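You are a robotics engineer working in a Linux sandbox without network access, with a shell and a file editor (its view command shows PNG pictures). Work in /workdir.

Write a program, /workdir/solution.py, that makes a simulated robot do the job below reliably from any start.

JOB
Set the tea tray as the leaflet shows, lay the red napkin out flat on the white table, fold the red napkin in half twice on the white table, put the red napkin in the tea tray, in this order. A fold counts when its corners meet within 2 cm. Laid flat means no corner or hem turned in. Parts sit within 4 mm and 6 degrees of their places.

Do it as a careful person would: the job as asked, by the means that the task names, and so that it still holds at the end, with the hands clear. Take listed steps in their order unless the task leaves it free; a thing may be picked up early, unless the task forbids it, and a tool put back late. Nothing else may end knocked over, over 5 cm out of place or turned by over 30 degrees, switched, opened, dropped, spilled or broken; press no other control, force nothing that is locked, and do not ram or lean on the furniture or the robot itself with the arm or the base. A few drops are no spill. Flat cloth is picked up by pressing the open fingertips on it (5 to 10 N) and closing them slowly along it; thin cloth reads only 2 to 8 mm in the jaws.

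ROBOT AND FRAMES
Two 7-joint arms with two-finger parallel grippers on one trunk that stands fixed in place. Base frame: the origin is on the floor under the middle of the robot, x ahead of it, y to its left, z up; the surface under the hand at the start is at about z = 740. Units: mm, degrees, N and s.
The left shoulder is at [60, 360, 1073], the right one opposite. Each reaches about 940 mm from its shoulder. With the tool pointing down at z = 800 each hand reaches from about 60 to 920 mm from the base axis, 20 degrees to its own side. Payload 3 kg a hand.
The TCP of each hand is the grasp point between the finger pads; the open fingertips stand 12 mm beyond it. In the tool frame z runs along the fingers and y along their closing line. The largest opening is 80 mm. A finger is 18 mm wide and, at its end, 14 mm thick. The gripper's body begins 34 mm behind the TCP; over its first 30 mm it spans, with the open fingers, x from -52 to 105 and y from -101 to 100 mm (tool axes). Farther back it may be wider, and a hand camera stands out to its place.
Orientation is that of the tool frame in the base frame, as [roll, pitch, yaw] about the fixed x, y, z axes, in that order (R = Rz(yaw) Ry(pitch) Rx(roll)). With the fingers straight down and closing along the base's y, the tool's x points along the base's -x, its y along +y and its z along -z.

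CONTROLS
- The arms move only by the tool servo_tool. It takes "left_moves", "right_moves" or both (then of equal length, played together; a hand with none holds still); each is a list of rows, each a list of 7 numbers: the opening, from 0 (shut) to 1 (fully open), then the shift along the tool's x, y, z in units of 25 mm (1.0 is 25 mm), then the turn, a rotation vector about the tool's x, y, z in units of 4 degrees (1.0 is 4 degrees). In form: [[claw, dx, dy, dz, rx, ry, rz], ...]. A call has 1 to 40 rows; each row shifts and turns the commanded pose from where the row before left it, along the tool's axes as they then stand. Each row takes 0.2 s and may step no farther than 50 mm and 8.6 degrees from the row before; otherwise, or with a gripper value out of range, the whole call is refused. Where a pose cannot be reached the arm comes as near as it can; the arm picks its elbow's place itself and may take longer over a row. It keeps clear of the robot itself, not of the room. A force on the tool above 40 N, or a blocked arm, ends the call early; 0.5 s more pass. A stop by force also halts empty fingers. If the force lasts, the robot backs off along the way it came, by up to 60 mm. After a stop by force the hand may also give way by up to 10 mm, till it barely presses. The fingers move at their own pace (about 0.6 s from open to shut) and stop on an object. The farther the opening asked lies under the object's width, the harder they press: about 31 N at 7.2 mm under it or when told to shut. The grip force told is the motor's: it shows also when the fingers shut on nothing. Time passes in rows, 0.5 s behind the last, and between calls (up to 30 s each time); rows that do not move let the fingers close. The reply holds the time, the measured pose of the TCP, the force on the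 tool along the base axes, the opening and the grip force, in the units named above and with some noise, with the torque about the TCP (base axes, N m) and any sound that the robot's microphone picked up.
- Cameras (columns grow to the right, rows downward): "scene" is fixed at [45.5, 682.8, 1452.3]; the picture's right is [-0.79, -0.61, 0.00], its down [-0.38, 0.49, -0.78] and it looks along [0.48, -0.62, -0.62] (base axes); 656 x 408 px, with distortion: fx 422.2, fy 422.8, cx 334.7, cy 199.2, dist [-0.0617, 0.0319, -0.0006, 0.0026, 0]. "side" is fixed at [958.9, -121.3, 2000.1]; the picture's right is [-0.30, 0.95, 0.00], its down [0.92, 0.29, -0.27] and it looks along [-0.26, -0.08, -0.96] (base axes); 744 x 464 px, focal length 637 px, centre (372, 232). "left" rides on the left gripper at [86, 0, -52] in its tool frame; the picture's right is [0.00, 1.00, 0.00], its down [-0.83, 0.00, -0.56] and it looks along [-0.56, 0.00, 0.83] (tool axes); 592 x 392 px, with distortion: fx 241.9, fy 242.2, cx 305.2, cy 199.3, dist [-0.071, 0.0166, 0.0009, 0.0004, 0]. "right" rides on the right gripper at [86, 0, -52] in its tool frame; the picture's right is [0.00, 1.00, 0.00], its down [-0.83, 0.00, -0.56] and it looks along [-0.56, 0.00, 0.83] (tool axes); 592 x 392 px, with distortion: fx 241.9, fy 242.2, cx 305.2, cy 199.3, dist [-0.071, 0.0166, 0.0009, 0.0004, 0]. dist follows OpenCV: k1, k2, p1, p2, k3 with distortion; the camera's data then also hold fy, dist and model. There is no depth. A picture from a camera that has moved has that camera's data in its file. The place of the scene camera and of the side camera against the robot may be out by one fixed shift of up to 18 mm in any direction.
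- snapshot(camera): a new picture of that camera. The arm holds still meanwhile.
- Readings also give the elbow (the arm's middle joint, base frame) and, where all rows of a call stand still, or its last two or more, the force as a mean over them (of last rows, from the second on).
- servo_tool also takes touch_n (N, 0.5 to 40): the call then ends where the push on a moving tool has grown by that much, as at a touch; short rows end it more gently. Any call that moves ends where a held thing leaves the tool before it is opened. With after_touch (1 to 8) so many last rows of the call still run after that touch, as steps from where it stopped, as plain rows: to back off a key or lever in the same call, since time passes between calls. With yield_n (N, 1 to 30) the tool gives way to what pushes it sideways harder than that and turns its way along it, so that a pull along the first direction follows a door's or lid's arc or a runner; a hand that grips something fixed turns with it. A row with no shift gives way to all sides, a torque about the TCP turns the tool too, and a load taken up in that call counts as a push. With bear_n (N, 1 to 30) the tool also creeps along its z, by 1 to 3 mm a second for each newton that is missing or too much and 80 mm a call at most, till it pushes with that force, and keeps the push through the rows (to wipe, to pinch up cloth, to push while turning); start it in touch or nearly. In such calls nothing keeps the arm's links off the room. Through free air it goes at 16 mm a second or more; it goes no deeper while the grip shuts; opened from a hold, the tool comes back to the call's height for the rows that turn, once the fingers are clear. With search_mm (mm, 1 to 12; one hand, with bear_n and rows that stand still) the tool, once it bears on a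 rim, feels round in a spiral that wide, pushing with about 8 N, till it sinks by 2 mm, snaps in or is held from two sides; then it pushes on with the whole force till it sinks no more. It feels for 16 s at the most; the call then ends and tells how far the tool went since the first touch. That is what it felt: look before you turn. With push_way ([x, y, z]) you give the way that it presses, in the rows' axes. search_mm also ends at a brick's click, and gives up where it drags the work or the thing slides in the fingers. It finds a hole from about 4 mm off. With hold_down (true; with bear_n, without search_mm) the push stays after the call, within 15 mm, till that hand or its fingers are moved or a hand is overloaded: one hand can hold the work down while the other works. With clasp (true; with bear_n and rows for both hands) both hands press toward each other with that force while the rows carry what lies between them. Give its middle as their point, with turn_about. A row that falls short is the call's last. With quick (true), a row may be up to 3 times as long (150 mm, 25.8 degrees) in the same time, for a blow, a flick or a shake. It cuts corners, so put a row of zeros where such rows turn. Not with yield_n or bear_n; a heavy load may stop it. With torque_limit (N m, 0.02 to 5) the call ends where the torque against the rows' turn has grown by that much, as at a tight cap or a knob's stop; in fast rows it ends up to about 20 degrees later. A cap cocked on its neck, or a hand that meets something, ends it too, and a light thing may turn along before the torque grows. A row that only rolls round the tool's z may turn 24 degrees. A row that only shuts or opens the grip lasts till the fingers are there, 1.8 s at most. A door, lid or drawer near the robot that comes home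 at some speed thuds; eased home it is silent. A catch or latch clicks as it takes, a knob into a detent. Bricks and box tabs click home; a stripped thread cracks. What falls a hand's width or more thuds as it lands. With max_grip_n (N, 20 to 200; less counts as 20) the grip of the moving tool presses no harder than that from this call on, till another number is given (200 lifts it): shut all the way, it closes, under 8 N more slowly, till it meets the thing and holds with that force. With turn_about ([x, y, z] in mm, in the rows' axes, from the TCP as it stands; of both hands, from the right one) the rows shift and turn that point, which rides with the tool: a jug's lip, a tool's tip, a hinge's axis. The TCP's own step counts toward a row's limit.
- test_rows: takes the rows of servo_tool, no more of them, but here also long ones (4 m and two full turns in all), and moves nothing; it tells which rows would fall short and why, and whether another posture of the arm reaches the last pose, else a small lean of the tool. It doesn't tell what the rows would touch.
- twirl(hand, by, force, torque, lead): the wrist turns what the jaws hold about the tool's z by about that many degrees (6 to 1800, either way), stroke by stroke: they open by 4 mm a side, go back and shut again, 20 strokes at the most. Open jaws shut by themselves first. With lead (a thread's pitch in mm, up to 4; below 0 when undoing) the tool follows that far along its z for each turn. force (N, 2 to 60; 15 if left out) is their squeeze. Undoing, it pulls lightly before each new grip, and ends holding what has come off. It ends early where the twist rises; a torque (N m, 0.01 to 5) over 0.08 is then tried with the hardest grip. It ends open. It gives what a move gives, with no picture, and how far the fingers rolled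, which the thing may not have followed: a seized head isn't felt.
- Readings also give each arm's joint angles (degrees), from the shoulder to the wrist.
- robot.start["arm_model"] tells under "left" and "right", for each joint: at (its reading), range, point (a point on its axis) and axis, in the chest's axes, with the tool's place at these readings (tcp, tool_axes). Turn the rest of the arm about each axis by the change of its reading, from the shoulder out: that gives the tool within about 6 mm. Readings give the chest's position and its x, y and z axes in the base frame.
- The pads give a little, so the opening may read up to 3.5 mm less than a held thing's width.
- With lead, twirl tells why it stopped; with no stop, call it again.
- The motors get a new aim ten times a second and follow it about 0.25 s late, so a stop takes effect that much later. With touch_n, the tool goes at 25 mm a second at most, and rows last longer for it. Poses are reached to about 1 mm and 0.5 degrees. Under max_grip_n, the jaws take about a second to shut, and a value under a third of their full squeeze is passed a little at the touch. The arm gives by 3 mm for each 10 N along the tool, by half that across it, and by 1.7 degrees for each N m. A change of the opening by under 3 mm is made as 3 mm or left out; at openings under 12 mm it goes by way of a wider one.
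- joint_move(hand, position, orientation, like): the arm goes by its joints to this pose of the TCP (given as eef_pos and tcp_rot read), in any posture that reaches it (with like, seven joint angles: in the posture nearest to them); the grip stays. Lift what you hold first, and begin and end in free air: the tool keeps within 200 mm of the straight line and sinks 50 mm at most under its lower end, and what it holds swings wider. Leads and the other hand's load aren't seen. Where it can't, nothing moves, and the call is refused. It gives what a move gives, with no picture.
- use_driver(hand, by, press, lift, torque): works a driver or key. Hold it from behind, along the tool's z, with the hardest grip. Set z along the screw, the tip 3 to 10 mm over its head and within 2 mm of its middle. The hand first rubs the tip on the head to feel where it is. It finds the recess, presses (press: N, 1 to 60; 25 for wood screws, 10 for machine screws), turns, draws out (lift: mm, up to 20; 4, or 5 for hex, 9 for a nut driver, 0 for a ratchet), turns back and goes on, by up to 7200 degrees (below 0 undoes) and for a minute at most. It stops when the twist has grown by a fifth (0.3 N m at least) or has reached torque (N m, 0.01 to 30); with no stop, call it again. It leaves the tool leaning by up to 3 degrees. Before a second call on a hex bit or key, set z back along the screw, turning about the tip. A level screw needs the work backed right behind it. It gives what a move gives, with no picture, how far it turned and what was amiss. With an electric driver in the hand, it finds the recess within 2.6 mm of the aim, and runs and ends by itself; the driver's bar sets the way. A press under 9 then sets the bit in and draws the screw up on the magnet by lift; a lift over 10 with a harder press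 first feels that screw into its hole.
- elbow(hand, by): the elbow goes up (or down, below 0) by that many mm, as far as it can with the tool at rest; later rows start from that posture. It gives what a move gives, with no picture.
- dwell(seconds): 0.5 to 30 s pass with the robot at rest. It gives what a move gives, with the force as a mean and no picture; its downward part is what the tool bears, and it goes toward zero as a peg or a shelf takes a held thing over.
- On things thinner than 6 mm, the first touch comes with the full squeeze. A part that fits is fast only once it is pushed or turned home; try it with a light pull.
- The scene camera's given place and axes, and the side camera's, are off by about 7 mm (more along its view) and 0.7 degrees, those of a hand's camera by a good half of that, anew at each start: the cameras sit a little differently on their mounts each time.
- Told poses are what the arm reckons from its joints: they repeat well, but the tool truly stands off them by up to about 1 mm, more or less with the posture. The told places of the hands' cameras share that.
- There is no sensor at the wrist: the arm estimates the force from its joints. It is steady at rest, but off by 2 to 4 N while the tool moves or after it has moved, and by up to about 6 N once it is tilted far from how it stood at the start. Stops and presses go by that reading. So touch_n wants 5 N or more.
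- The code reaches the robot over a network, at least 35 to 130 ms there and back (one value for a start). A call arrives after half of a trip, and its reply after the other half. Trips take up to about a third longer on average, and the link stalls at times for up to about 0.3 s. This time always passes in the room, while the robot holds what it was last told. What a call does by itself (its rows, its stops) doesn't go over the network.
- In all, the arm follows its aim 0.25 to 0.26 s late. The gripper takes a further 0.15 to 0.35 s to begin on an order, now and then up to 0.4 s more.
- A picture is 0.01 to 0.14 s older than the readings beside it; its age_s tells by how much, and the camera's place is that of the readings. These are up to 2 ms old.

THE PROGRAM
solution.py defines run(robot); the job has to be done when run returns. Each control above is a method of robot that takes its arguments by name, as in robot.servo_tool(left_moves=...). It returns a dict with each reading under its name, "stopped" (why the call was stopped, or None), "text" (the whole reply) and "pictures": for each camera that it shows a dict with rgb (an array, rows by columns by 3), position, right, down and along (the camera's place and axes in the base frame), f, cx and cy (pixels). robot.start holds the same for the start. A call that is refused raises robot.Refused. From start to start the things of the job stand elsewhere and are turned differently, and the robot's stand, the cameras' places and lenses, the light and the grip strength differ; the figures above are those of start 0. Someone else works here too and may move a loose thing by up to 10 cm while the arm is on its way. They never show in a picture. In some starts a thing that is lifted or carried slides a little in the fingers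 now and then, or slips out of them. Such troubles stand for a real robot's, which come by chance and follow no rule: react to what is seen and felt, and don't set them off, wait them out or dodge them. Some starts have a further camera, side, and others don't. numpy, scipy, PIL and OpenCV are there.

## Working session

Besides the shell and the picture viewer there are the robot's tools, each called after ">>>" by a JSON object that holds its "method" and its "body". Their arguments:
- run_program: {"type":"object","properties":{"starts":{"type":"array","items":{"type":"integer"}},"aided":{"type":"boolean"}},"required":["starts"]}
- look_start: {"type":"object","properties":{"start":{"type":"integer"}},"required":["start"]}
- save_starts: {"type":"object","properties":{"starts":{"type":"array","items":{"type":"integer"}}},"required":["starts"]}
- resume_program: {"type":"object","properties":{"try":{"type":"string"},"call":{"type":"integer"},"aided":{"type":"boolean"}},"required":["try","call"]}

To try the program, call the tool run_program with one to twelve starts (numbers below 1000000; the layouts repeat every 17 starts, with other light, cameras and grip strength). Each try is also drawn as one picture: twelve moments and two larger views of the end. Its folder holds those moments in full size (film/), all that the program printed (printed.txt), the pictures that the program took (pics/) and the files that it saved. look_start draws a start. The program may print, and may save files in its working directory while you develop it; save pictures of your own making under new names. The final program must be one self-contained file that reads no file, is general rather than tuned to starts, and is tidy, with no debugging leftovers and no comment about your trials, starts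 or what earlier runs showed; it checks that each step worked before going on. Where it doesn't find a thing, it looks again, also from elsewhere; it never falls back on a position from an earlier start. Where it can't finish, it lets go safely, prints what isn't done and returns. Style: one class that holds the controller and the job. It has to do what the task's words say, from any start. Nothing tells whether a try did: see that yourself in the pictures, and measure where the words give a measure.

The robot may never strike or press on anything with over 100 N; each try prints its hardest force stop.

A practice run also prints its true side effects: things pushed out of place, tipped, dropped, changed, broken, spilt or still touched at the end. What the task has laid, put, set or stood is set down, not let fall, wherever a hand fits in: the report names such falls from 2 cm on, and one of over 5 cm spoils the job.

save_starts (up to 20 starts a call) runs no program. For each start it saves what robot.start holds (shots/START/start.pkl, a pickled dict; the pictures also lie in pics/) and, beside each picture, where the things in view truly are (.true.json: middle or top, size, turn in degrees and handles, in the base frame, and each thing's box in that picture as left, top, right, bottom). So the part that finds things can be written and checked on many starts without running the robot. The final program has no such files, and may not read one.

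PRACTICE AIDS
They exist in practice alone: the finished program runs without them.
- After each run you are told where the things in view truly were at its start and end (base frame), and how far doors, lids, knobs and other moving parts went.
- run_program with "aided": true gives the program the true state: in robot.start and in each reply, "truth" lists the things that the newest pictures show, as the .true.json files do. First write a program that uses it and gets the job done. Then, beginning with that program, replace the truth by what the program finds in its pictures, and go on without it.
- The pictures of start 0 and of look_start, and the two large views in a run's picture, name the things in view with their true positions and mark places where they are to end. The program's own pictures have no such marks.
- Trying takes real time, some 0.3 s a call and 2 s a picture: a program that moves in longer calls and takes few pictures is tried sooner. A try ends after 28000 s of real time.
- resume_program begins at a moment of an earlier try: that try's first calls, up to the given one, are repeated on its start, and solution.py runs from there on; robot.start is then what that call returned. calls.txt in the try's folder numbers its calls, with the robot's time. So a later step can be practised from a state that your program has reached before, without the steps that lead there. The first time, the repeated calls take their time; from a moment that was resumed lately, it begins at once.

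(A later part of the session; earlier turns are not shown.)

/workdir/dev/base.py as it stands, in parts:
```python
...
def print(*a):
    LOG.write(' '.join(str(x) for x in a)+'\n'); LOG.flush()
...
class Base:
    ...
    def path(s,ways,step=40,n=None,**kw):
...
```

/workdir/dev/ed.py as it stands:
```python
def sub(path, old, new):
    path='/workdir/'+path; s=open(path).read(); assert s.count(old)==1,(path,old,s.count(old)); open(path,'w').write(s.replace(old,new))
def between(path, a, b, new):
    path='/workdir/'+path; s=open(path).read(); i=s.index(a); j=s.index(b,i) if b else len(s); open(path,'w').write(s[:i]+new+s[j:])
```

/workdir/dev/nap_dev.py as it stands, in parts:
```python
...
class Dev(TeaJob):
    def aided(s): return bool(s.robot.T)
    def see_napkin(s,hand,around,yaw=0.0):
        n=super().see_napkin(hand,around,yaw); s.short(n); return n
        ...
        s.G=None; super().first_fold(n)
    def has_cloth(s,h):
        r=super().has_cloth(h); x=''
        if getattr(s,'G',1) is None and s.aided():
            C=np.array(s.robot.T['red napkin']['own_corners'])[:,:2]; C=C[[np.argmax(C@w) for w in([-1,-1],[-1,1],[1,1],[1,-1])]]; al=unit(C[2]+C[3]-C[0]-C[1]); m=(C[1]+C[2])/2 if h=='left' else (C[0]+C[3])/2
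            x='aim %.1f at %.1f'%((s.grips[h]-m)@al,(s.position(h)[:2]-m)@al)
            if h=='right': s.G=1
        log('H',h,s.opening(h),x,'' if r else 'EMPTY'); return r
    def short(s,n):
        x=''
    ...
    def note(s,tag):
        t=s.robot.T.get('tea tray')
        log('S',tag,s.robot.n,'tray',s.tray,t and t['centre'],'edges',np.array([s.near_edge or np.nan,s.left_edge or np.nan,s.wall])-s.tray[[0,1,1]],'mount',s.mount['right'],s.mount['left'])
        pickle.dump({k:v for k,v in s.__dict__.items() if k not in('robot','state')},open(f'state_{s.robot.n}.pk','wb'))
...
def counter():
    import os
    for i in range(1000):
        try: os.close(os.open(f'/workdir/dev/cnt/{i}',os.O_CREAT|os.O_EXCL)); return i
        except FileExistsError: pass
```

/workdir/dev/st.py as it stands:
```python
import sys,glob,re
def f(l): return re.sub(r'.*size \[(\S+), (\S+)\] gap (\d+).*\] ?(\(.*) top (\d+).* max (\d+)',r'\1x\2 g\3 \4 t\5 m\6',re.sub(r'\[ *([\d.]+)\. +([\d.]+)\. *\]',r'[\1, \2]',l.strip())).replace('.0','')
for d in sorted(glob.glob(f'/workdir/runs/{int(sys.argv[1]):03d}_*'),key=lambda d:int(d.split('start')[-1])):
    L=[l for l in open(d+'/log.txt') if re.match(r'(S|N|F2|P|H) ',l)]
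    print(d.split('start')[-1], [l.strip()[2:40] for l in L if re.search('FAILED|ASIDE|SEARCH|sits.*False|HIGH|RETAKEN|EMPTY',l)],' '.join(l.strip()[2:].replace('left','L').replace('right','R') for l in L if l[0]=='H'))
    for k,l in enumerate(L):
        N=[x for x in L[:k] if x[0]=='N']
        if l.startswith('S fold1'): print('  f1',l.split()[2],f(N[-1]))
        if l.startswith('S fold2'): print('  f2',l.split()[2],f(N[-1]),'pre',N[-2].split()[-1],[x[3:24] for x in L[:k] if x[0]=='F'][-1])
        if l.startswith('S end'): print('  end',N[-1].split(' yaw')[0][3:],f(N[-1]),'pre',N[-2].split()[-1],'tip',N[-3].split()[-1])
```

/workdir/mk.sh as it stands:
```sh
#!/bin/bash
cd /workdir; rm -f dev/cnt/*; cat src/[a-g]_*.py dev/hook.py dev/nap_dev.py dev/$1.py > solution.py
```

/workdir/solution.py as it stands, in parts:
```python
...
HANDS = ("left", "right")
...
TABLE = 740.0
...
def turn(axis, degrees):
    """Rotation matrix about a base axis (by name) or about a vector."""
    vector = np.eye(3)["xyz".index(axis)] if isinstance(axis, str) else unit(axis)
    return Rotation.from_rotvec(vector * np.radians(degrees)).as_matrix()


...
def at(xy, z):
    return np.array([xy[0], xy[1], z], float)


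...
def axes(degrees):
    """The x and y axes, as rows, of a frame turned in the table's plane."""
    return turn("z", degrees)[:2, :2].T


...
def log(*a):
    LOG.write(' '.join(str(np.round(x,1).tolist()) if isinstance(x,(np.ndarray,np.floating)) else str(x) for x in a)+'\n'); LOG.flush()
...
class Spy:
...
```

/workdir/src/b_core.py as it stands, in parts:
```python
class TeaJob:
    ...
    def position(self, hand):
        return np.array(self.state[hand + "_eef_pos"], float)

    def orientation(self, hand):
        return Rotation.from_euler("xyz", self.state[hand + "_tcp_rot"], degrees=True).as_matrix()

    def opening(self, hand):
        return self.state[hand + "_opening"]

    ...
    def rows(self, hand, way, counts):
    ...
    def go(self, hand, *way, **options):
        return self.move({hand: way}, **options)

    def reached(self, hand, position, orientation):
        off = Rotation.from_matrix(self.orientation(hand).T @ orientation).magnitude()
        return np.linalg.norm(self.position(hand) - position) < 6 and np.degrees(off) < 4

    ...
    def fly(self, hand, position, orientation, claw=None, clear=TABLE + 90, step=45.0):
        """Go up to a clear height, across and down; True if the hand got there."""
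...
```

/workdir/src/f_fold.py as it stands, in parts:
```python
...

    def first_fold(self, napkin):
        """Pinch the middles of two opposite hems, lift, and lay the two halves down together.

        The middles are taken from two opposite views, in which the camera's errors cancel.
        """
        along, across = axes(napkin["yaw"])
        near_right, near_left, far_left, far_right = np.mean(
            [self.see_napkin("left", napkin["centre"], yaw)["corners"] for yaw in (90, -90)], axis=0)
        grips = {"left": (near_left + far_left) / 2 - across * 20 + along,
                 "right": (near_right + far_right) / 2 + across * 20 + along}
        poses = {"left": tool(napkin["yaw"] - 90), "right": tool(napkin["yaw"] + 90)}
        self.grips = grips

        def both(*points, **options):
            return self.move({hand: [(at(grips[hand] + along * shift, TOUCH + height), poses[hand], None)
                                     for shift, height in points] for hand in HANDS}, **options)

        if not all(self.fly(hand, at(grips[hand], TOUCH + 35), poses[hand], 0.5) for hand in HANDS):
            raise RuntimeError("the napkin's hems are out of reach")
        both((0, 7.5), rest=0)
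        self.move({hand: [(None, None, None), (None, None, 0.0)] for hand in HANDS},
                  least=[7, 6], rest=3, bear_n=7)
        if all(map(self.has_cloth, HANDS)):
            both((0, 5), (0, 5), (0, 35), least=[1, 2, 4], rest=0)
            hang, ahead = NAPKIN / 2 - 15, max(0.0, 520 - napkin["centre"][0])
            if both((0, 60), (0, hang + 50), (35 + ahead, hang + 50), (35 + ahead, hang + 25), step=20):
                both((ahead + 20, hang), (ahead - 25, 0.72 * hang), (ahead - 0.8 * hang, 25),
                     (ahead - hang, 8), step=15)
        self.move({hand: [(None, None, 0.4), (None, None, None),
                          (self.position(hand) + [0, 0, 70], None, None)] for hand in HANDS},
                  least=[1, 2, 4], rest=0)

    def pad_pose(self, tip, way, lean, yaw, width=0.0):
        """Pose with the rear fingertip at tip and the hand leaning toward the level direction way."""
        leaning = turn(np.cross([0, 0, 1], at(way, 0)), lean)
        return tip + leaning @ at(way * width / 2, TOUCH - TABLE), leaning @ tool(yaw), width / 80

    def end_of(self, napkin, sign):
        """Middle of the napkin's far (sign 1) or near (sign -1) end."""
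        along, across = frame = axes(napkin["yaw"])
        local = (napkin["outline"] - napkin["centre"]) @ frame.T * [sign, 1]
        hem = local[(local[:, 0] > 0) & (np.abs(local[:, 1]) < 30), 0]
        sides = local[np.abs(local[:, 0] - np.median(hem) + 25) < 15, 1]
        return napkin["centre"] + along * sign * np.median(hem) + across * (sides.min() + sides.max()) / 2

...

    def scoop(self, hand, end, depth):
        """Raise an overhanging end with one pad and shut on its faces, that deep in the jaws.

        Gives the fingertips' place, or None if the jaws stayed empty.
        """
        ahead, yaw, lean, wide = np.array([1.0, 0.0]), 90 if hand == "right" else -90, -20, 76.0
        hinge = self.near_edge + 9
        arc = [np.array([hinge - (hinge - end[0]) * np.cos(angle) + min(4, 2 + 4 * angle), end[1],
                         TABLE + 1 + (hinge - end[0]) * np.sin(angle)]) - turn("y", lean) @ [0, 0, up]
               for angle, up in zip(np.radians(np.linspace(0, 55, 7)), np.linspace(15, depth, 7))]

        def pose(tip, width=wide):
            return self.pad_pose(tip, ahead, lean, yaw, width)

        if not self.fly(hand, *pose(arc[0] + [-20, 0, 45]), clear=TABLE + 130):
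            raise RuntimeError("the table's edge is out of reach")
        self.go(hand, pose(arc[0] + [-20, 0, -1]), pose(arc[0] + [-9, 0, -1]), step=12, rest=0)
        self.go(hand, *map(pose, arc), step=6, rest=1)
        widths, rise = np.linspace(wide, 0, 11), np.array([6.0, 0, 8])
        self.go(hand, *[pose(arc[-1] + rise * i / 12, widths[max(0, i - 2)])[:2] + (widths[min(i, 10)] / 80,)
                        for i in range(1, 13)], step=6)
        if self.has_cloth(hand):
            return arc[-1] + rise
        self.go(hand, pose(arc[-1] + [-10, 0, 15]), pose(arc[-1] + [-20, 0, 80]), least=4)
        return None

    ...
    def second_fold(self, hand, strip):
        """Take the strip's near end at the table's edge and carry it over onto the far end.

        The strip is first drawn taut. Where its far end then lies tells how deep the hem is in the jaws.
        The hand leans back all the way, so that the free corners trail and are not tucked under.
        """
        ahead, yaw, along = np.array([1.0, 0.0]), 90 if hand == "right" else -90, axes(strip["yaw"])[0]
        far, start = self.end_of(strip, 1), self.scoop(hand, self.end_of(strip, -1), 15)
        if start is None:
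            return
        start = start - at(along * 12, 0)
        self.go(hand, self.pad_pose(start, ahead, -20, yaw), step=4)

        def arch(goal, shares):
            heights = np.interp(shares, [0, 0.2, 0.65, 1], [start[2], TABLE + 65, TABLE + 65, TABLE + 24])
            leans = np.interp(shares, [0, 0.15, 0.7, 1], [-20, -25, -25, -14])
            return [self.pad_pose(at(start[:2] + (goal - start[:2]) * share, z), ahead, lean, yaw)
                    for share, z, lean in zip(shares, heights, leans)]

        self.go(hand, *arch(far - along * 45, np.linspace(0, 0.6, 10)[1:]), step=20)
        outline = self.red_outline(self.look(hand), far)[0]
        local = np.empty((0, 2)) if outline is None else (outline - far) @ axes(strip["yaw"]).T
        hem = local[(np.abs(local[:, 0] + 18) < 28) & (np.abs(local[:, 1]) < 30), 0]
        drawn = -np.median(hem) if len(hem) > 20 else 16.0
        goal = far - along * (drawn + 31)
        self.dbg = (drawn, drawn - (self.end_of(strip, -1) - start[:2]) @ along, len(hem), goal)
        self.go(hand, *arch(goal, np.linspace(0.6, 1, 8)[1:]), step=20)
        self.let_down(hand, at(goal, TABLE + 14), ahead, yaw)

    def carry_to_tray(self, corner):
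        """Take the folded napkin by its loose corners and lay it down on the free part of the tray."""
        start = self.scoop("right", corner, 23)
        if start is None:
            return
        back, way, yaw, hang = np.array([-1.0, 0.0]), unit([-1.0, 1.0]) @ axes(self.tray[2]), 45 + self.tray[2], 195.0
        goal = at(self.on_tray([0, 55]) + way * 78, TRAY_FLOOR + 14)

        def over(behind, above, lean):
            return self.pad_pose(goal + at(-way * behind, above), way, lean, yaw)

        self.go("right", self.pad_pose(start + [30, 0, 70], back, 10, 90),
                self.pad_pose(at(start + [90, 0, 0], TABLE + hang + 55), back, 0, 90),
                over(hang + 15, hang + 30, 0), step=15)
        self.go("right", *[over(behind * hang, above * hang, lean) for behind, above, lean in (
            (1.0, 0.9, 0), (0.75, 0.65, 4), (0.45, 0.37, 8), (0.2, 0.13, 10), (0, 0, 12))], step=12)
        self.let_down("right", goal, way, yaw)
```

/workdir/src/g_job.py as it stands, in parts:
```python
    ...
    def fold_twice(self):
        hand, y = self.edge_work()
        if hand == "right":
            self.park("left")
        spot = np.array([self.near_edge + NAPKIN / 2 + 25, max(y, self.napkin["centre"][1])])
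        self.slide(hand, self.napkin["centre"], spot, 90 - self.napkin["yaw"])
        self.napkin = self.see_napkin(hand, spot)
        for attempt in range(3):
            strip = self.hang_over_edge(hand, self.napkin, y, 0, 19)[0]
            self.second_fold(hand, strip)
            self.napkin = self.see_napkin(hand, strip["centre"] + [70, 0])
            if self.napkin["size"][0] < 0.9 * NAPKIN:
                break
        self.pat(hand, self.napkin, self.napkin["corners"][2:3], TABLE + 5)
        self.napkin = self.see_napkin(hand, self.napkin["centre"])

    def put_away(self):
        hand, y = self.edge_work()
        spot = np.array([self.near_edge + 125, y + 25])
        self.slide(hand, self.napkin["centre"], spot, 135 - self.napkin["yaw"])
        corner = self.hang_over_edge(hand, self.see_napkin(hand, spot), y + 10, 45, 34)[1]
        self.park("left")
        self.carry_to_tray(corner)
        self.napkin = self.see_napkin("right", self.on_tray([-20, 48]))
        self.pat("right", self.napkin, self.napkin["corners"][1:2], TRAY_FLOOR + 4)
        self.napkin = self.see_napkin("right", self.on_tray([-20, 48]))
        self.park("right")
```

>>> {"method": "run_program", "body": {"starts": [41]}}

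```text
start 41: the program ran to its end; ended at 20 s after 70 calls; force stops 0; side effects: none; picture: runs/068_start41/film.png
truly, at the start (base frame, mm): tea glass middle [322.0, 116.0, 784.0], turned -125.0 degrees; tea infuser middle [422.0, -413.0, 776.0], turned 170.0 degrees; sugar pot middle [341.0, -216.0, 768.0], turned 89.0 degrees; sugar pot lid middle [290.0, 19.0, 756.0], turned -133.0 degrees; milk jug middle [325.0, -80.0, 774.0], turned 97.0 degrees; red napkin middle [443.0, 328.0, 744.0], its own corners [[479.0, 292.0, 741.0], [579.0, 486.0, 741.0], [406.0, 302.0, 741.0], [301.0, 178.0, 741.0]], 70% lying open; white table top [575.0, -17.0, 740.0], turned 90.0 degrees; tea tray top [525.0, -62.0, 747.0], turned -90.0 degrees; tea tray middle [525.0, -110.0, 750.0], turned -90.0 degrees; leaflet middle [782.0, -232.0, 873.0], turned -88.0 degrees
truly, at the end (base frame, mm): tea glass middle [322.0, 116.0, 784.0], turned -125.0 degrees; tea infuser middle [422.0, -413.0, 776.0], turned 170.0 degrees; sugar pot middle [341.0, -216.0, 768.0], turned 89.0 degrees; sugar pot lid middle [290.0, 19.0, 756.0], turned -133.0 degrees; milk jug middle [325.0, -80.0, 774.0], turned 97.0 degrees; red napkin middle [443.0, 328.0, 744.0], its own corners [[479.0, 292.0, 741.0], [579.0, 486.0, 741.0], [406.0, 302.0, 741.0], [301.0, 178.0, 741.0]], 70% lying open; white table top [575.0, -17.0, 740.0], turned 90.0 degrees; tea tray top [525.0, -62.0, 747.0], turned -90.0 degrees
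truly, parts that move: pizza box lid flap turns from 90 (shut) to 0 (open) degrees: 0 at the start, 0 to 0 on the way, 0 at the end; pizza box right lid wing turns from 90 (shut) to 0 (open) degrees: 0 at the start, 0 to 0 on the way, 0 at the end; pizza box lid turns from 90 (shut) to 0 (open) degrees: 0 at the start, 0 to 0 on the way, 0 at the end; pizza box left lid wing turns from 90 (shut) to 0 (open) degrees: 0 at the start, 0 to 0 on the way, 0 at the end; pizza box back wall turns from 90 (shut) to 0 (open) degrees: -0 at the start, -0 to -0 on the way, -0 at the end
```

```bash
cd /workdir; grep -h "^R" runs/068*/log.txt | cut -c1-250
```

```text
R right 251 145 ['ok', "9:  the robot's body; short by 3.0 mm and 0.0 de", "9:  the robot's body; short by 7.0 mm and 0.0 de", "9:  the robot's body; short by 13.0 mm and 0.0 d"]
R right 251 160 ['ok', "9:  the robot's body; short by 3.0 mm and 0.0 de", "9:  the robot's body; short by 7.0 mm and 0.0 de", "9:  the robot's body; short by 13.0 mm and 0.0 d"]
R right 251 175 ['ok', "9:  the robot's body; short by 3.0 mm and 0.0 de", "9:  the robot's body; short by 7.0 mm and 0.0 de", "9:  the robot's body; short by 13.0 mm and 0.0 d"]
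R right 251 220 ['ok', '6:  the other arm; short by 3.0 mm and 1.0 degre', '6:  the other arm; short by 19.0 mm and 9.0 degr', '6:  the other arm; short by 31.0 mm and 15.0 deg']
R right 251 300 ['6:  the other arm; short by 8.0 mm and 3.0 degre', '6:  the other arm; short by 28.0 mm and 11.0 deg', '6:  the other arm; short by 37.0 mm and 16.0 deg', '5:  the other arm; short by 13.0 mm and 5.0 degr']
R right 301 110 ['ok', 'ok', 'ok', 'ok']
R right 401 110 ['ok', 'ok', 'ok', 'ok']
R right 451 110 ['ok', 'ok', 'ok', 'ok']
R left 251 145 ['6: joint 4 at its end (1 is at the shoulder); sh', '6: joint 4 at its end (1 is at the shoulder); sh', '6: joint 2, 4 at its end (1 is at the shoulder);', '6: joint 2, 4 at its end (1 is at the shoulder);']
R left 251 160 ['6: joint 2, 4 at its end (1 is at the shoulder);', '6: joint 2, 4 at its end (1 is at the shoulder);', '5: joint 2, 4 at its end (1 is at the shoulder);', '5: joint 2, 4 at its end (1 is at the shoulder);']
R left 251 175 ['6: joint 2, 4 at its end (1 is at the shoulder);', '5: joint 4 at its end (1 is at the shoulder); sh', '5: joint 2, 4 at its end (1 is at the shoulder);', '5: joint 2, 4 at its end (1 is at the shoulder);']
R left 251 220 ['5: joint 2, 4 at its end (1 is at the shoulder);', '5: joint 2, 4 at its end (1 is at the shoulder);', '5: joint 2, 4 at its end (1 is at the shoulder);', '4: joint 2, 4 at its end (1 is at the shoulder);']
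R left 251 300 ['4: joint 2, 4 at its end (1 is at the shoulder);', '4: joint 2, 4 at its end (1 is at the shoulder);', "4:  the robot's body; short by 24.0 mm and 10.0 ", '4: joint 2, 4 at its end (1 is at the shoulder);']
R left 301 110 ['ok', 'ok', 'ok', 'ok']
R left 401 110 ['ok', 'ok', 'ok', 'ok']
R left 451 110 ['ok', 'ok', 'ok', 'ok']
R ['stopped', 'text', 'every row is in reach', 'pictures'] None
```

```bash
cd /workdir; python3 - <<'E'
import sys; sys.path.insert(0,'dev')
from ed import *
sub('src/b_core.py','''    def reached(self, hand''','''    def in_reach(self, hand, way):
        """Whether a hand could follow a way from where it is."""
        reply = self.robot.test_rows(**{hand + "_moves": self.rows(hand, way, [2] * len(way))})
        return "every row is in reach" in reply["text"]

    def reached(self, hand''')
between('src/f_fold.py','    def first_fold(self','        poses = {"left"','''    def hem_middles(self, napkin):
        """Middles of the left and right hems, from two opposite views in which the camera's errors cancel."""
        middles, frame = [], axes(napkin["yaw"])
        for yaw in (90, -90):
            seen = self.see_napkin("left", napkin["centre"], yaw)
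            for halfway in (seen["corners"][[1, 0]] + seen["corners"][[2, 3]]) / 2:
                local = (seen["outline"] - halfway) @ frame.T
                middles.append(halfway + frame[1] * np.median(local[np.all(np.abs(local) < [20, 60], axis=1), 1]))
        return np.mean([middles[:2], middles[2:]], axis=0)

    def first_fold(self, napkin):
        """Pinch the middles of two opposite hems, lift, and lay the two halves down together."""
        along, across = axes(napkin["yaw"])
        grips = dict(zip(HANDS, self.hem_middles(napkin) + along * 1.5 + np.outer([-9, 9], across)))
''')
sub('src/f_fold.py','''            both((0, 5), (0, 5), (0, 35), least=[1, 2, 4], rest=0)
''','''            both((0, 5), (0, 5), (0, 35), least=[1, 2, 4], rest=0)
            self.tent()
''')
between('src/f_fold.py','    def scoop(self','        widths, rise','''    def scoop(self, hand, end, push):
        """Raise an overhanging end with one pad, pushing it in a little, and shut on its faces.

        Gives the fingertips' place, or None if the jaws stayed empty.
        """
        ahead, yaw, wide = np.array([1.0, 0.0]), 90 if hand == "right" else -90, 79.0
        hinge = self.near_edge + 9
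        hems = np.array([[hinge - (hinge - end[0]) * np.cos(angle) + inward, end[1],
                          TABLE + 1 + (hinge - end[0]) * np.sin(angle)]
                         for angle, inward in zip(np.radians(np.linspace(0, 55, 7)), np.linspace(push, 4, 7))])
        above, beside = (self.pad_pose(at(end - [7, 0], TABLE + z), ahead, -12, yaw, wide) for z in (45, -2))

        def pose(tip, width=wide):
            return self.pad_pose(tip, ahead, lean, yaw, width)

        if not self.fly(hand, *above, clear=TABLE + 130):
            raise RuntimeError("the table's edge is out of reach")
        for lean in (-32, -28, -23):
            arc = hems - turn("y", lean) @ [0, 0, 23]
            way = [beside, pose(arc[0] - [push + 3, 0, 0]), *map(pose, arc)]
            if self.in_reach(hand, way):
                break
        self.go(hand, *way, step=6, rest=1)
''')
sub('src/f_fold.py','self.scoop(hand, self.end_of(strip, -1), 15)','self.scoop(hand, self.end_of(strip, -1), 3)')
sub('src/f_fold.py','self.scoop("right", corner, 23)','self.scoop("right", corner, 8)')
sub('src/f_fold.py','goal = far - along * (drawn + 31)','goal = far - along * (drawn + 31) + axes(strip["yaw"])[1] * 4')
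sub('src/g_job.py','y + 10, 45, 34)','y, 45, 28)')
sub('src/g_job.py','self.napkin, y, 0, 19)','self.napkin, y, 0, self.over)')
sub('dev/nap_dev.py','''    def has_cloth(s,h):''','''    def tent(s):
        s.robot.tag=' tent'; s.robot.snapshot(camera='left'); s.robot.snapshot(camera='right'); s.robot.tag=''
    def rel(s,hand,tag):
        s.robot.tag=' '+tag; s.robot.snapshot(camera=hand); s.robot.tag=''
        if s.aided():
            C=np.array(s.robot.T['red napkin']['own_corners']); L=(C-s.position(hand))@s.orientation(hand)
            log('T',tag,hand,'open',s.opening(hand),'lean %.0f'%np.degrees(np.arcsin(s.orientation(hand)[0,2])),' '.join('(%d,%d,%d)'%(l[0],l[1],12-l[2]) for l in L if np.linalg.norm(l)<130))
    def has_cloth(s,h):''')
sub('dev/nap_dev.py','''            if h=='right': s.G=1
''','''            if h=='right': s.G=1
        elif getattr(s,'G',1): s.rel(h,'scooped')
''')
E
cat > dev/e38.py <<'E'
class X(Dev):
    def scoop(self, hand, end, push):
        if push>3 or self.over>20: return super().scoop(hand,end,push)
        depth=15
        ahead, yaw, lean, wide = np.array([1.0, 0.0]), 90 if hand == "right" else -90, -20, 76.0
        hinge = self.near_edge + 9
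        arc = [np.array([hinge - (hinge - end[0]) * np.cos(angle) + min(4, 2 + 4 * angle), end[1],
                         TABLE + 1 + (hinge - end[0]) * np.sin(angle)]) - turn("y", lean) @ [0, 0, 15] for angle in np.radians(np.linspace(0, 55, 7))]
        def pose(tip, width=wide): return self.pad_pose(tip, ahead, lean, yaw, width)
        self.fly(hand, *pose(arc[0] + [-20, 0, 45]), clear=TABLE + 130)
        self.go(hand, pose(arc[0] + [-20, 0, -1]), pose(arc[0] + [-9, 0, -1]), step=12, rest=0)
        self.go(hand, *map(pose, arc), step=6, rest=1)
        widths, rise = np.linspace(wide, 0, 11), np.array([6.0, 0, 8])
        self.go(hand, *[pose(arc[-1] + rise * i / 12, widths[max(0, i - 2)])[:2] + (widths[min(i, 10)] / 80,) for i in range(1, 13)], step=6)
        self.has_cloth(hand); return arc[-1] + rise
def run(robot):
    s=X(Spy(robot)); k=counter(); s.over=19 if k%3==2 else 26; log('P OVER',s.over)
    try:
        for f,tag in((s.set_tray,'set'),(s.lay_out,'flat'),(s.fold_once,'fold1'),(s.fold_twice,'fold2'),(s.put_away,'end')):
            f(); s.note(tag)
    except RuntimeError as e: log('S FAILED',e)
E
sed -i 's/(S|N|F2|P|H) /(S|N|F2|P|H|T) /; s/RETAKEN|EMPTY/RETAKEN|EMPTY|OVER/' dev/st.py
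cat >> dev/st.py <<'E'
        if l.startswith('T scooped') and len(sys.argv)>2: print('    ',l.strip()[10:])
E
./mk.sh e38; python3 -c "import ast;ast.parse(open('/workdir/solution.py').read()); print('ok')"; sed -n '/def scoop/,/def let_down/p' src/f_fold.py | tail -16
```

```text
ok
            raise RuntimeError("the table's edge is out of reach")
        for lean in (-32, -28, -23):
            arc = hems - turn("y", lean) @ [0, 0, 23]
            way = [beside, pose(arc[0] - [push + 3, 0, 0]), *map(pose, arc)]
            if self.in_reach(hand, way):
                break
        self.go(hand, *way, step=6, rest=1)
        widths, rise = np.linspace(wide, 0, 11), np.array([6.0, 0, 8])
        self.go(hand, *[pose(arc[-1] + rise * i / 12, widths[max(0, i - 2)])[:2] + (widths[min(i, 10)] / 80,)
                        for i in range(1, 13)], step=6)
        if self.has_cloth(hand):
            return arc[-1] + rise
        self.go(hand, pose(arc[-1] + [-10, 0, 15]), pose(arc[-1] + [-20, 0, 80]), least=4)
        return None

    def let_down(self, hand, tip, way, yaw):
```

```bash
cd /workdir && ls && wc -l src/*.py solution.py && cat mk.sh && cat dev/e38.py
```

```text
dev
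mk.sh
pics
runs
shots
solution.py
src
src_v1
start0
v
    73 src/a_head.py
   179 src/b_core.py
   146 src/c_tray.py
    94 src/d_parts.py
   189 src/d_set.py
   104 src/e_flat.py
   168 src/f_fold.py
    64 src/g_job.py
  1147 solution.py
  2164 total
#!/bin/bash
cd /workdir; rm -f dev/cnt/*; cat src/[a-g]_*.py dev/hook.py dev/nap_dev.py dev/$1.py > solution.py
class X(Dev):
    def scoop(self, hand, end, push):
        if push>3 or self.over>20: return super().scoop(hand,end,push)
        depth=15
        ahead, yaw, lean, wide = np.array([1.0, 0.0]), 90 if hand == "right" else -90, -20, 76.0
        hinge = self.near_edge + 9
        arc = [np.array([hinge - (hinge - end[0]) * np.cos(angle) + min(4, 2 + 4 * angle), end[1],
                         TABLE + 1 + (hinge - end[0]) * np.sin(angle)]) - turn("y", lean) @ [0, 0, 15] for angle in np.radians(np.linspace(0, 55, 7))]
        def pose(tip, width=wide): return self.pad_pose(tip, ahead, lean, yaw, width)
        self.fly(hand, *pose(arc[0] + [-20, 0, 45]), clear=TABLE + 130)
        self.go(hand, pose(arc[0] + [-20, 0, -1]), pose(arc[0] + [-9, 0, -1]), step=12, rest=0)
        self.go(hand, *map(pose, arc), step=6, rest=1)
        widths, rise = np.linspace(wide, 0, 11), np.array([6.0, 0, 8])
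        self.go(hand, *[pose(arc[-1] + rise * i / 12, widths[max(0, i - 2)])[:2] + (widths[min(i, 10)] / 80,) for i in range(1, 13)], step=6)
        self.has_cloth(hand); return arc[-1] + rise
def run(robot):
    s=X(Spy(robot)); k=counter(); s.over=19 if k%3==2 else 26; log('P OVER',s.over)
    try:
        for f,tag in((s.set_tray,'set'),(s.lay_out,'flat'),(s.fold_once,'fold1'),(s.fold_twice,'fold2'),(s.put_away,'end')):
            f(); s.note(tag)
    except RuntimeError as e: log('S FAILED',e)
```

```bash
cd /workdir && cat src/a_head.py src/b_core.py
```

```text
"""Sets the tea tray, lays the napkin flat, folds it twice and puts it in the tray."""
import cv2
import numpy as np
from scipy.ndimage import gaussian_filter1d, map_coordinates
from scipy.optimize import least_squares
from scipy.spatial.transform import Rotation

HANDS = ("left", "right")
SHOULDER = {"left": np.array([60.0, 360.0]), "right": np.array([60.0, -360.0])}
SHOULDER_HEIGHT = 1073.0
ELBOW_UP = [0.0, 0.0, 0.0, 120.0, 0.0, 60.0, 0.0]
TABLE = 740.0
TOUCH = TABLE + 12.5            # height of the TCP when the fingertips touch the table
TABLE_BOX = (200, 1000, -800, 600)
FINGER_ROW = 255                # the fingers show below this row of a hand camera's picture
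TRAY_HALF = np.array([133.8, 183.6])
TRAY_RIM = TABLE + 20
TRAY_FLOOR = TABLE + 7
NAPKIN = 310.0
RING_ROW = -129.0               # place of the three rings along the tray
CARRY = TABLE + 38              # height of a carried part's foot
# The gripper's body and its open fingers: low and high corners of boxes in the tool frame.
HAND_BOXES = np.array([[(-52, -101, -200), (105, 100, -34)], [(-11, -62, -34), (11, 62, 12)]], float)

# profile: (radius, height) from the foot up. tint: the mix of red, green and blue that marks the part.
# grip: height of the TCP over the foot. width: what the jaws hold. tilt: of the hand that holds it.
# ring: its place across the tray. seat: height of its foot there. entry: height to bring it in at.
PARTS = {
    "tea glass": dict(profile=[(25, 0), (28.7, 88)], tint=(-1, 1, 0),
                      grip=68, width=56.5, tilt=0, ring=86.5, seat=7, entry=38),
    "tea infuser": dict(profile=[(20, 0), (23, 60), (28, 60.1), (28, 72)], tint=(-0.5, 0, 0),
                        grip=72, width=56.3, tilt=0, ring=86.5, seat=35, entry=112),
    "sugar pot": dict(profile=[(26, 0), (28.5, 8), (28.5, 55)], tint=(-1, 0, 1),
                      grip=44, width=57, tilt=-8, ring=0, seat=7, entry=38),
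    "sugar pot lid": dict(profile=[(23.5, 0), (23.5, 6), (29, 6.1), (29, 9), (7, 15), (8.3, 31.5)],
                          tint=(-1, 0, 1), grip=26, width=16.2, tilt=0, ring=0, seat=56, entry=78),
    "milk jug": dict(profile=[(25, 0), (28.5, 22), (21.5, 53), (25.3, 69)], tint=(0, 1, -1),
                     grip=54, width=46.7, tilt=0, ring=-86.5, seat=7, entry=38),
}


def turn(axis, degrees):
    """Rotation matrix about a base axis (by name) or about a vector."""
    vector = np.eye(3)["xyz".index(axis)] if isinstance(axis, str) else unit(axis)
    return Rotation.from_rotvec(vector * np.radians(degrees)).as_matrix()


def tool(yaw=0.0, tilt=0.0):
    """Fingers down; at yaw 0 they close along y. A positive tilt raises the camera."""
    return turn("z", yaw) @ np.diag([-1.0, 1.0, -1.0]) @ turn("y", tilt)


def at(xy, z):
    return np.array([xy[0], xy[1], z], float)


def unit(vector):
    return np.asarray(vector, float) / (np.linalg.norm(vector, axis=-1, keepdims=True) + 1e-12)


def heading(vector):
    return np.degrees(np.arctan2(vector[1], vector[0]))


def axes(degrees):
    """The x and y axes, as rows, of a frame turned in the table's plane."""
    return turn("z", degrees)[:2, :2].T


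def wrap(degrees, period, middle=0.0):
    return (degrees - middle + period / 2) % period - period / 2 + middle


class TeaJob:
    """The controller (motion and cameras) and the job that is built on it."""

    def __init__(self, robot):
        self.robot = robot
        self.state = robot.start
        self.claw = {hand: 1.0 for hand in HANDS}
        self.mount = {hand: np.zeros(6) for hand in HANDS}
        self.white = {}
        self.tray = None
        self.near_edge = self.left_edge = self.wall = None
        self.feet = {}
        self.off_ring = {}
        self.done = []
        self.held = None
        self.napkin = None

    # ---------------------------------------------------------------- motion

    def position(self, hand):
        return np.array(self.state[hand + "_eef_pos"], float)

    def orientation(self, hand):
        return Rotation.from_euler("xyz", self.state[hand + "_tcp_rot"], degrees=True).as_matrix()

    def opening(self, hand):
        return self.state[hand + "_opening"]

    def legs(self, hand, way):
        """Pairs of (position, orientation, claw) along a way; None keeps a value."""
        before = (self.position(hand), self.orientation(hand), self.claw[hand])
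        for point in way:
            after = tuple(old if new is None else new for old, new in zip(before, point))
            yield before, after
            before = after

    def rows(self, hand, way, counts):
        rows = []
        for ((p0, r0, c0), (p1, r1, c1)), count in zip(self.legs(hand, way), counts):
            spin = Rotation.from_matrix(r0.T @ r1).as_rotvec() / count
            for i in range(count):
                frame = r0 @ Rotation.from_rotvec(spin * i).as_matrix()
                rows.append([float(np.clip(c0 + (c1 - c0) * (i + 1) / count, 0, 1)),
                             *(frame.T @ (p1 - p0) / count / 25).tolist(),
                             *(np.degrees(spin) / 4).tolist()])
        return rows

    def move(self, ways, step=40.0, least=1, rest=2, **options):
        """Lead the hands along their ways together; True if no call was stopped."""
        counts = np.max([[max(np.linalg.norm(b[0] - a[0]) / step,
                              np.degrees(Rotation.from_matrix(a[1].T @ b[1]).magnitude()) / 8)
                          for a, b in self.legs(hand, way)] for hand, way in ways.items()], axis=0)
        counts = np.maximum(np.ceil(counts), least).astype(int)
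        rows = {hand: self.rows(hand, way, counts) for hand, way in ways.items()}
        for own in rows.values():
            own += [[own[-1][0]] + [0.0] * 6] * rest
        for first in range(0, counts.sum() + rest, 40):
            part = {hand: own[first:first + 40] for hand, own in rows.items()}
            self.state = self.robot.servo_tool(
                **{hand + "_moves": own for hand, own in part.items()}, **options)
            self.claw.update({hand: own[-1][0] for hand, own in part.items()})
            if self.state["stopped"]:
                return False
        return True

    def go(self, hand, *way, **options):
        return self.move({hand: way}, **options)

    def in_reach(self, hand, way):
        """Whether a hand could follow a way from where it is."""
        reply = self.robot.test_rows(**{hand + "_moves": self.rows(hand, way, [2] * len(way))})
        return "every row is in reach" in reply["text"]

    def reached(self, hand, position, orientation):
        off = Rotation.from_matrix(self.orientation(hand).T @ orientation).magnitude()
        return np.linalg.norm(self.position(hand) - position) < 6 and np.degrees(off) < 4

    def strain(self, hand, position, orientation):
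        """By how much a pose puts the wrist too near its shoulder or too far from it."""
        wrist = (position - at(SHOULDER[hand], SHOULDER_HEIGHT)) @ orientation - [0, 0, 207]
        span = np.hypot(np.linalg.norm(wrist[:2]) - 88, wrist[2])
        return max(0.0, 215 - span, span - 695)

    def swing(self, hand, position, orientation):
        """Go by the joints to a high pose, with the elbow up."""
        try:
            self.state = self.robot.joint_move(
                hand=hand, position=position.tolist(), like=ELBOW_UP,
                orientation=Rotation.from_matrix(orientation).as_euler("xyz", degrees=True).tolist())
        except self.robot.Refused:
            pass

    def fly(self, hand, position, orientation, claw=None, clear=TABLE + 90, step=45.0):
        """Go up to a clear height, across and down; True if the hand got there."""
        for attempt in range(2):
            here = self.position(hand)
            top = max(clear, min(here[2], position[2]))
            way = [(at(here, top), None, None)] if here[2] < top - 5 else []
            way.append((at(position, max(top, position[2])), orientation, claw))
            if position[2] < top:
                way.append((position, None, None))
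            if not self.go(hand, *way, step=step) or self.reached(hand, position, orientation):
                break
            if attempt == 0:
                self.go(hand, (at(self.position(hand), TABLE + 230), None, None))
                self.swing(hand, at(position, max(position[2], TABLE + 230)), orientation)
        return self.reached(hand, position, orientation)

    def park(self, hand):
        """Lift a hand and take it aside, with its elbow up."""
        place = np.array([400.0, SHOULDER[hand][1] * (1.8 if hand == "left" else 1.25), TABLE + 330])
        if self.reached(hand, place, tool()):
            return
        self.go(hand, (at(self.position(hand), max(self.position(hand)[2], TABLE + 230)), None, None),
                (None, None, 1.0), rest=0)
        self.swing(hand, place, tool())
        if not self.reached(hand, place, tool()):
            self.fly(hand, place, tool())

    # --------------------------------------------------------------- cameras

    def look(self, hand):
        return self.view(hand, self.robot.snapshot(camera=hand)["pictures"][hand])

    def view(self, hand, picture):
        """A picture of a hand's camera, scaled so that the table is white, with its geometry."""
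        u, _, vt = np.linalg.svd(np.array([picture[k] for k in ("right", "down", "along")], float))
        view = {"hand": hand, "place": np.array(picture["position"], float), "axes": u @ vt,
                "focal": np.array([picture["f"], picture.get("fy", picture["f"])]),
                "centre": np.array([picture["cx"], picture["cy"]]),
                "dist": np.array(picture.get("dist", [0.0] * 5), float),
                "opening": self.opening(hand), "rgb": np.asarray(picture["rgb"], np.float32)}
        if hand not in self.white:
            pixels = self.plan(view, view["rgb"], TABLE_BOX, TABLE, 8.0)
            pixels = pixels[np.isfinite(pixels[..., 0])]
            level = pixels.min(axis=1)
            self.white[hand] = np.median(pixels[level >= np.percentile(level, 85)], axis=0)
        view["rgb"] = view["rgb"] / self.white[hand]
        logs = np.log(cv2.GaussianBlur(view["rgb"], (0, 0), 0.8) + 0.02)
        view["warm"] = logs[..., 0] - logs[..., 1]
        view["yellow"] = logs[..., 1] - logs[..., 2]
        return view

    def camera(self, view, mount=None):
        """Place and axes of a view's camera with the correction of its mount."""
        mount = self.mount[view["hand"]] if mount is None else mount
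        return (view["place"] + mount[:3] @ view["axes"],
                Rotation.from_rotvec(np.radians(mount[3:])).as_matrix() @ view["axes"])

    def project(self, view, points, mount=None):
        place, frame = self.camera(view, mount)
        local = (points - place) @ frame.T
        depth = np.maximum(local[..., 2], 1e-3)
        x, y = local[..., 0] / depth, local[..., 1] / depth
        k1, k2, p1, p2 = view["dist"][:4]
        r2 = np.minimum(x * x + y * y, 4.0)
        gain = 1 + k1 * r2 + k2 * r2 * r2
        bent = np.stack([x * gain + 2 * p1 * x * y + p2 * (r2 + 2 * x * x),
                         y * gain + 2 * p2 * x * y + p1 * (r2 + 2 * y * y)], axis=-1)
        return bent * view["focal"] + view["centre"]

    def in_sight(self, view, uv):
        """Which pixels lie in the picture and are not hidden by the hand's own fingers."""
        aside = np.abs(uv[..., 0] - view["centre"][0])
        fingers = (uv[..., 1] > FINGER_ROW) & (aside > view["opening"] - 10)
        return np.all((uv > 4) & (uv < np.array(view["rgb"].shape[1::-1]) - 5), axis=-1) & ~fingers

    def sample(self, view, image, points):
        """An image's values at a grid of points in space; NaN where they are out of sight."""
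        uv = self.project(view, points).astype(np.float32)
        values = cv2.remap(np.asarray(image, np.float32), uv, None, cv2.INTER_LINEAR)
        values[~self.in_sight(view, uv)] = np.nan
        return values

    def plan(self, view, image, box, z, grain):
        """An image laid out on the plane at height z: rows along x, columns along y."""
        x, y = np.meshgrid(np.arange(box[0], box[1], grain), np.arange(box[2], box[3], grain),
                           indexing="ij")
        return self.sample(view, image, np.stack([x, y, np.full_like(x, z)], axis=-1))
```

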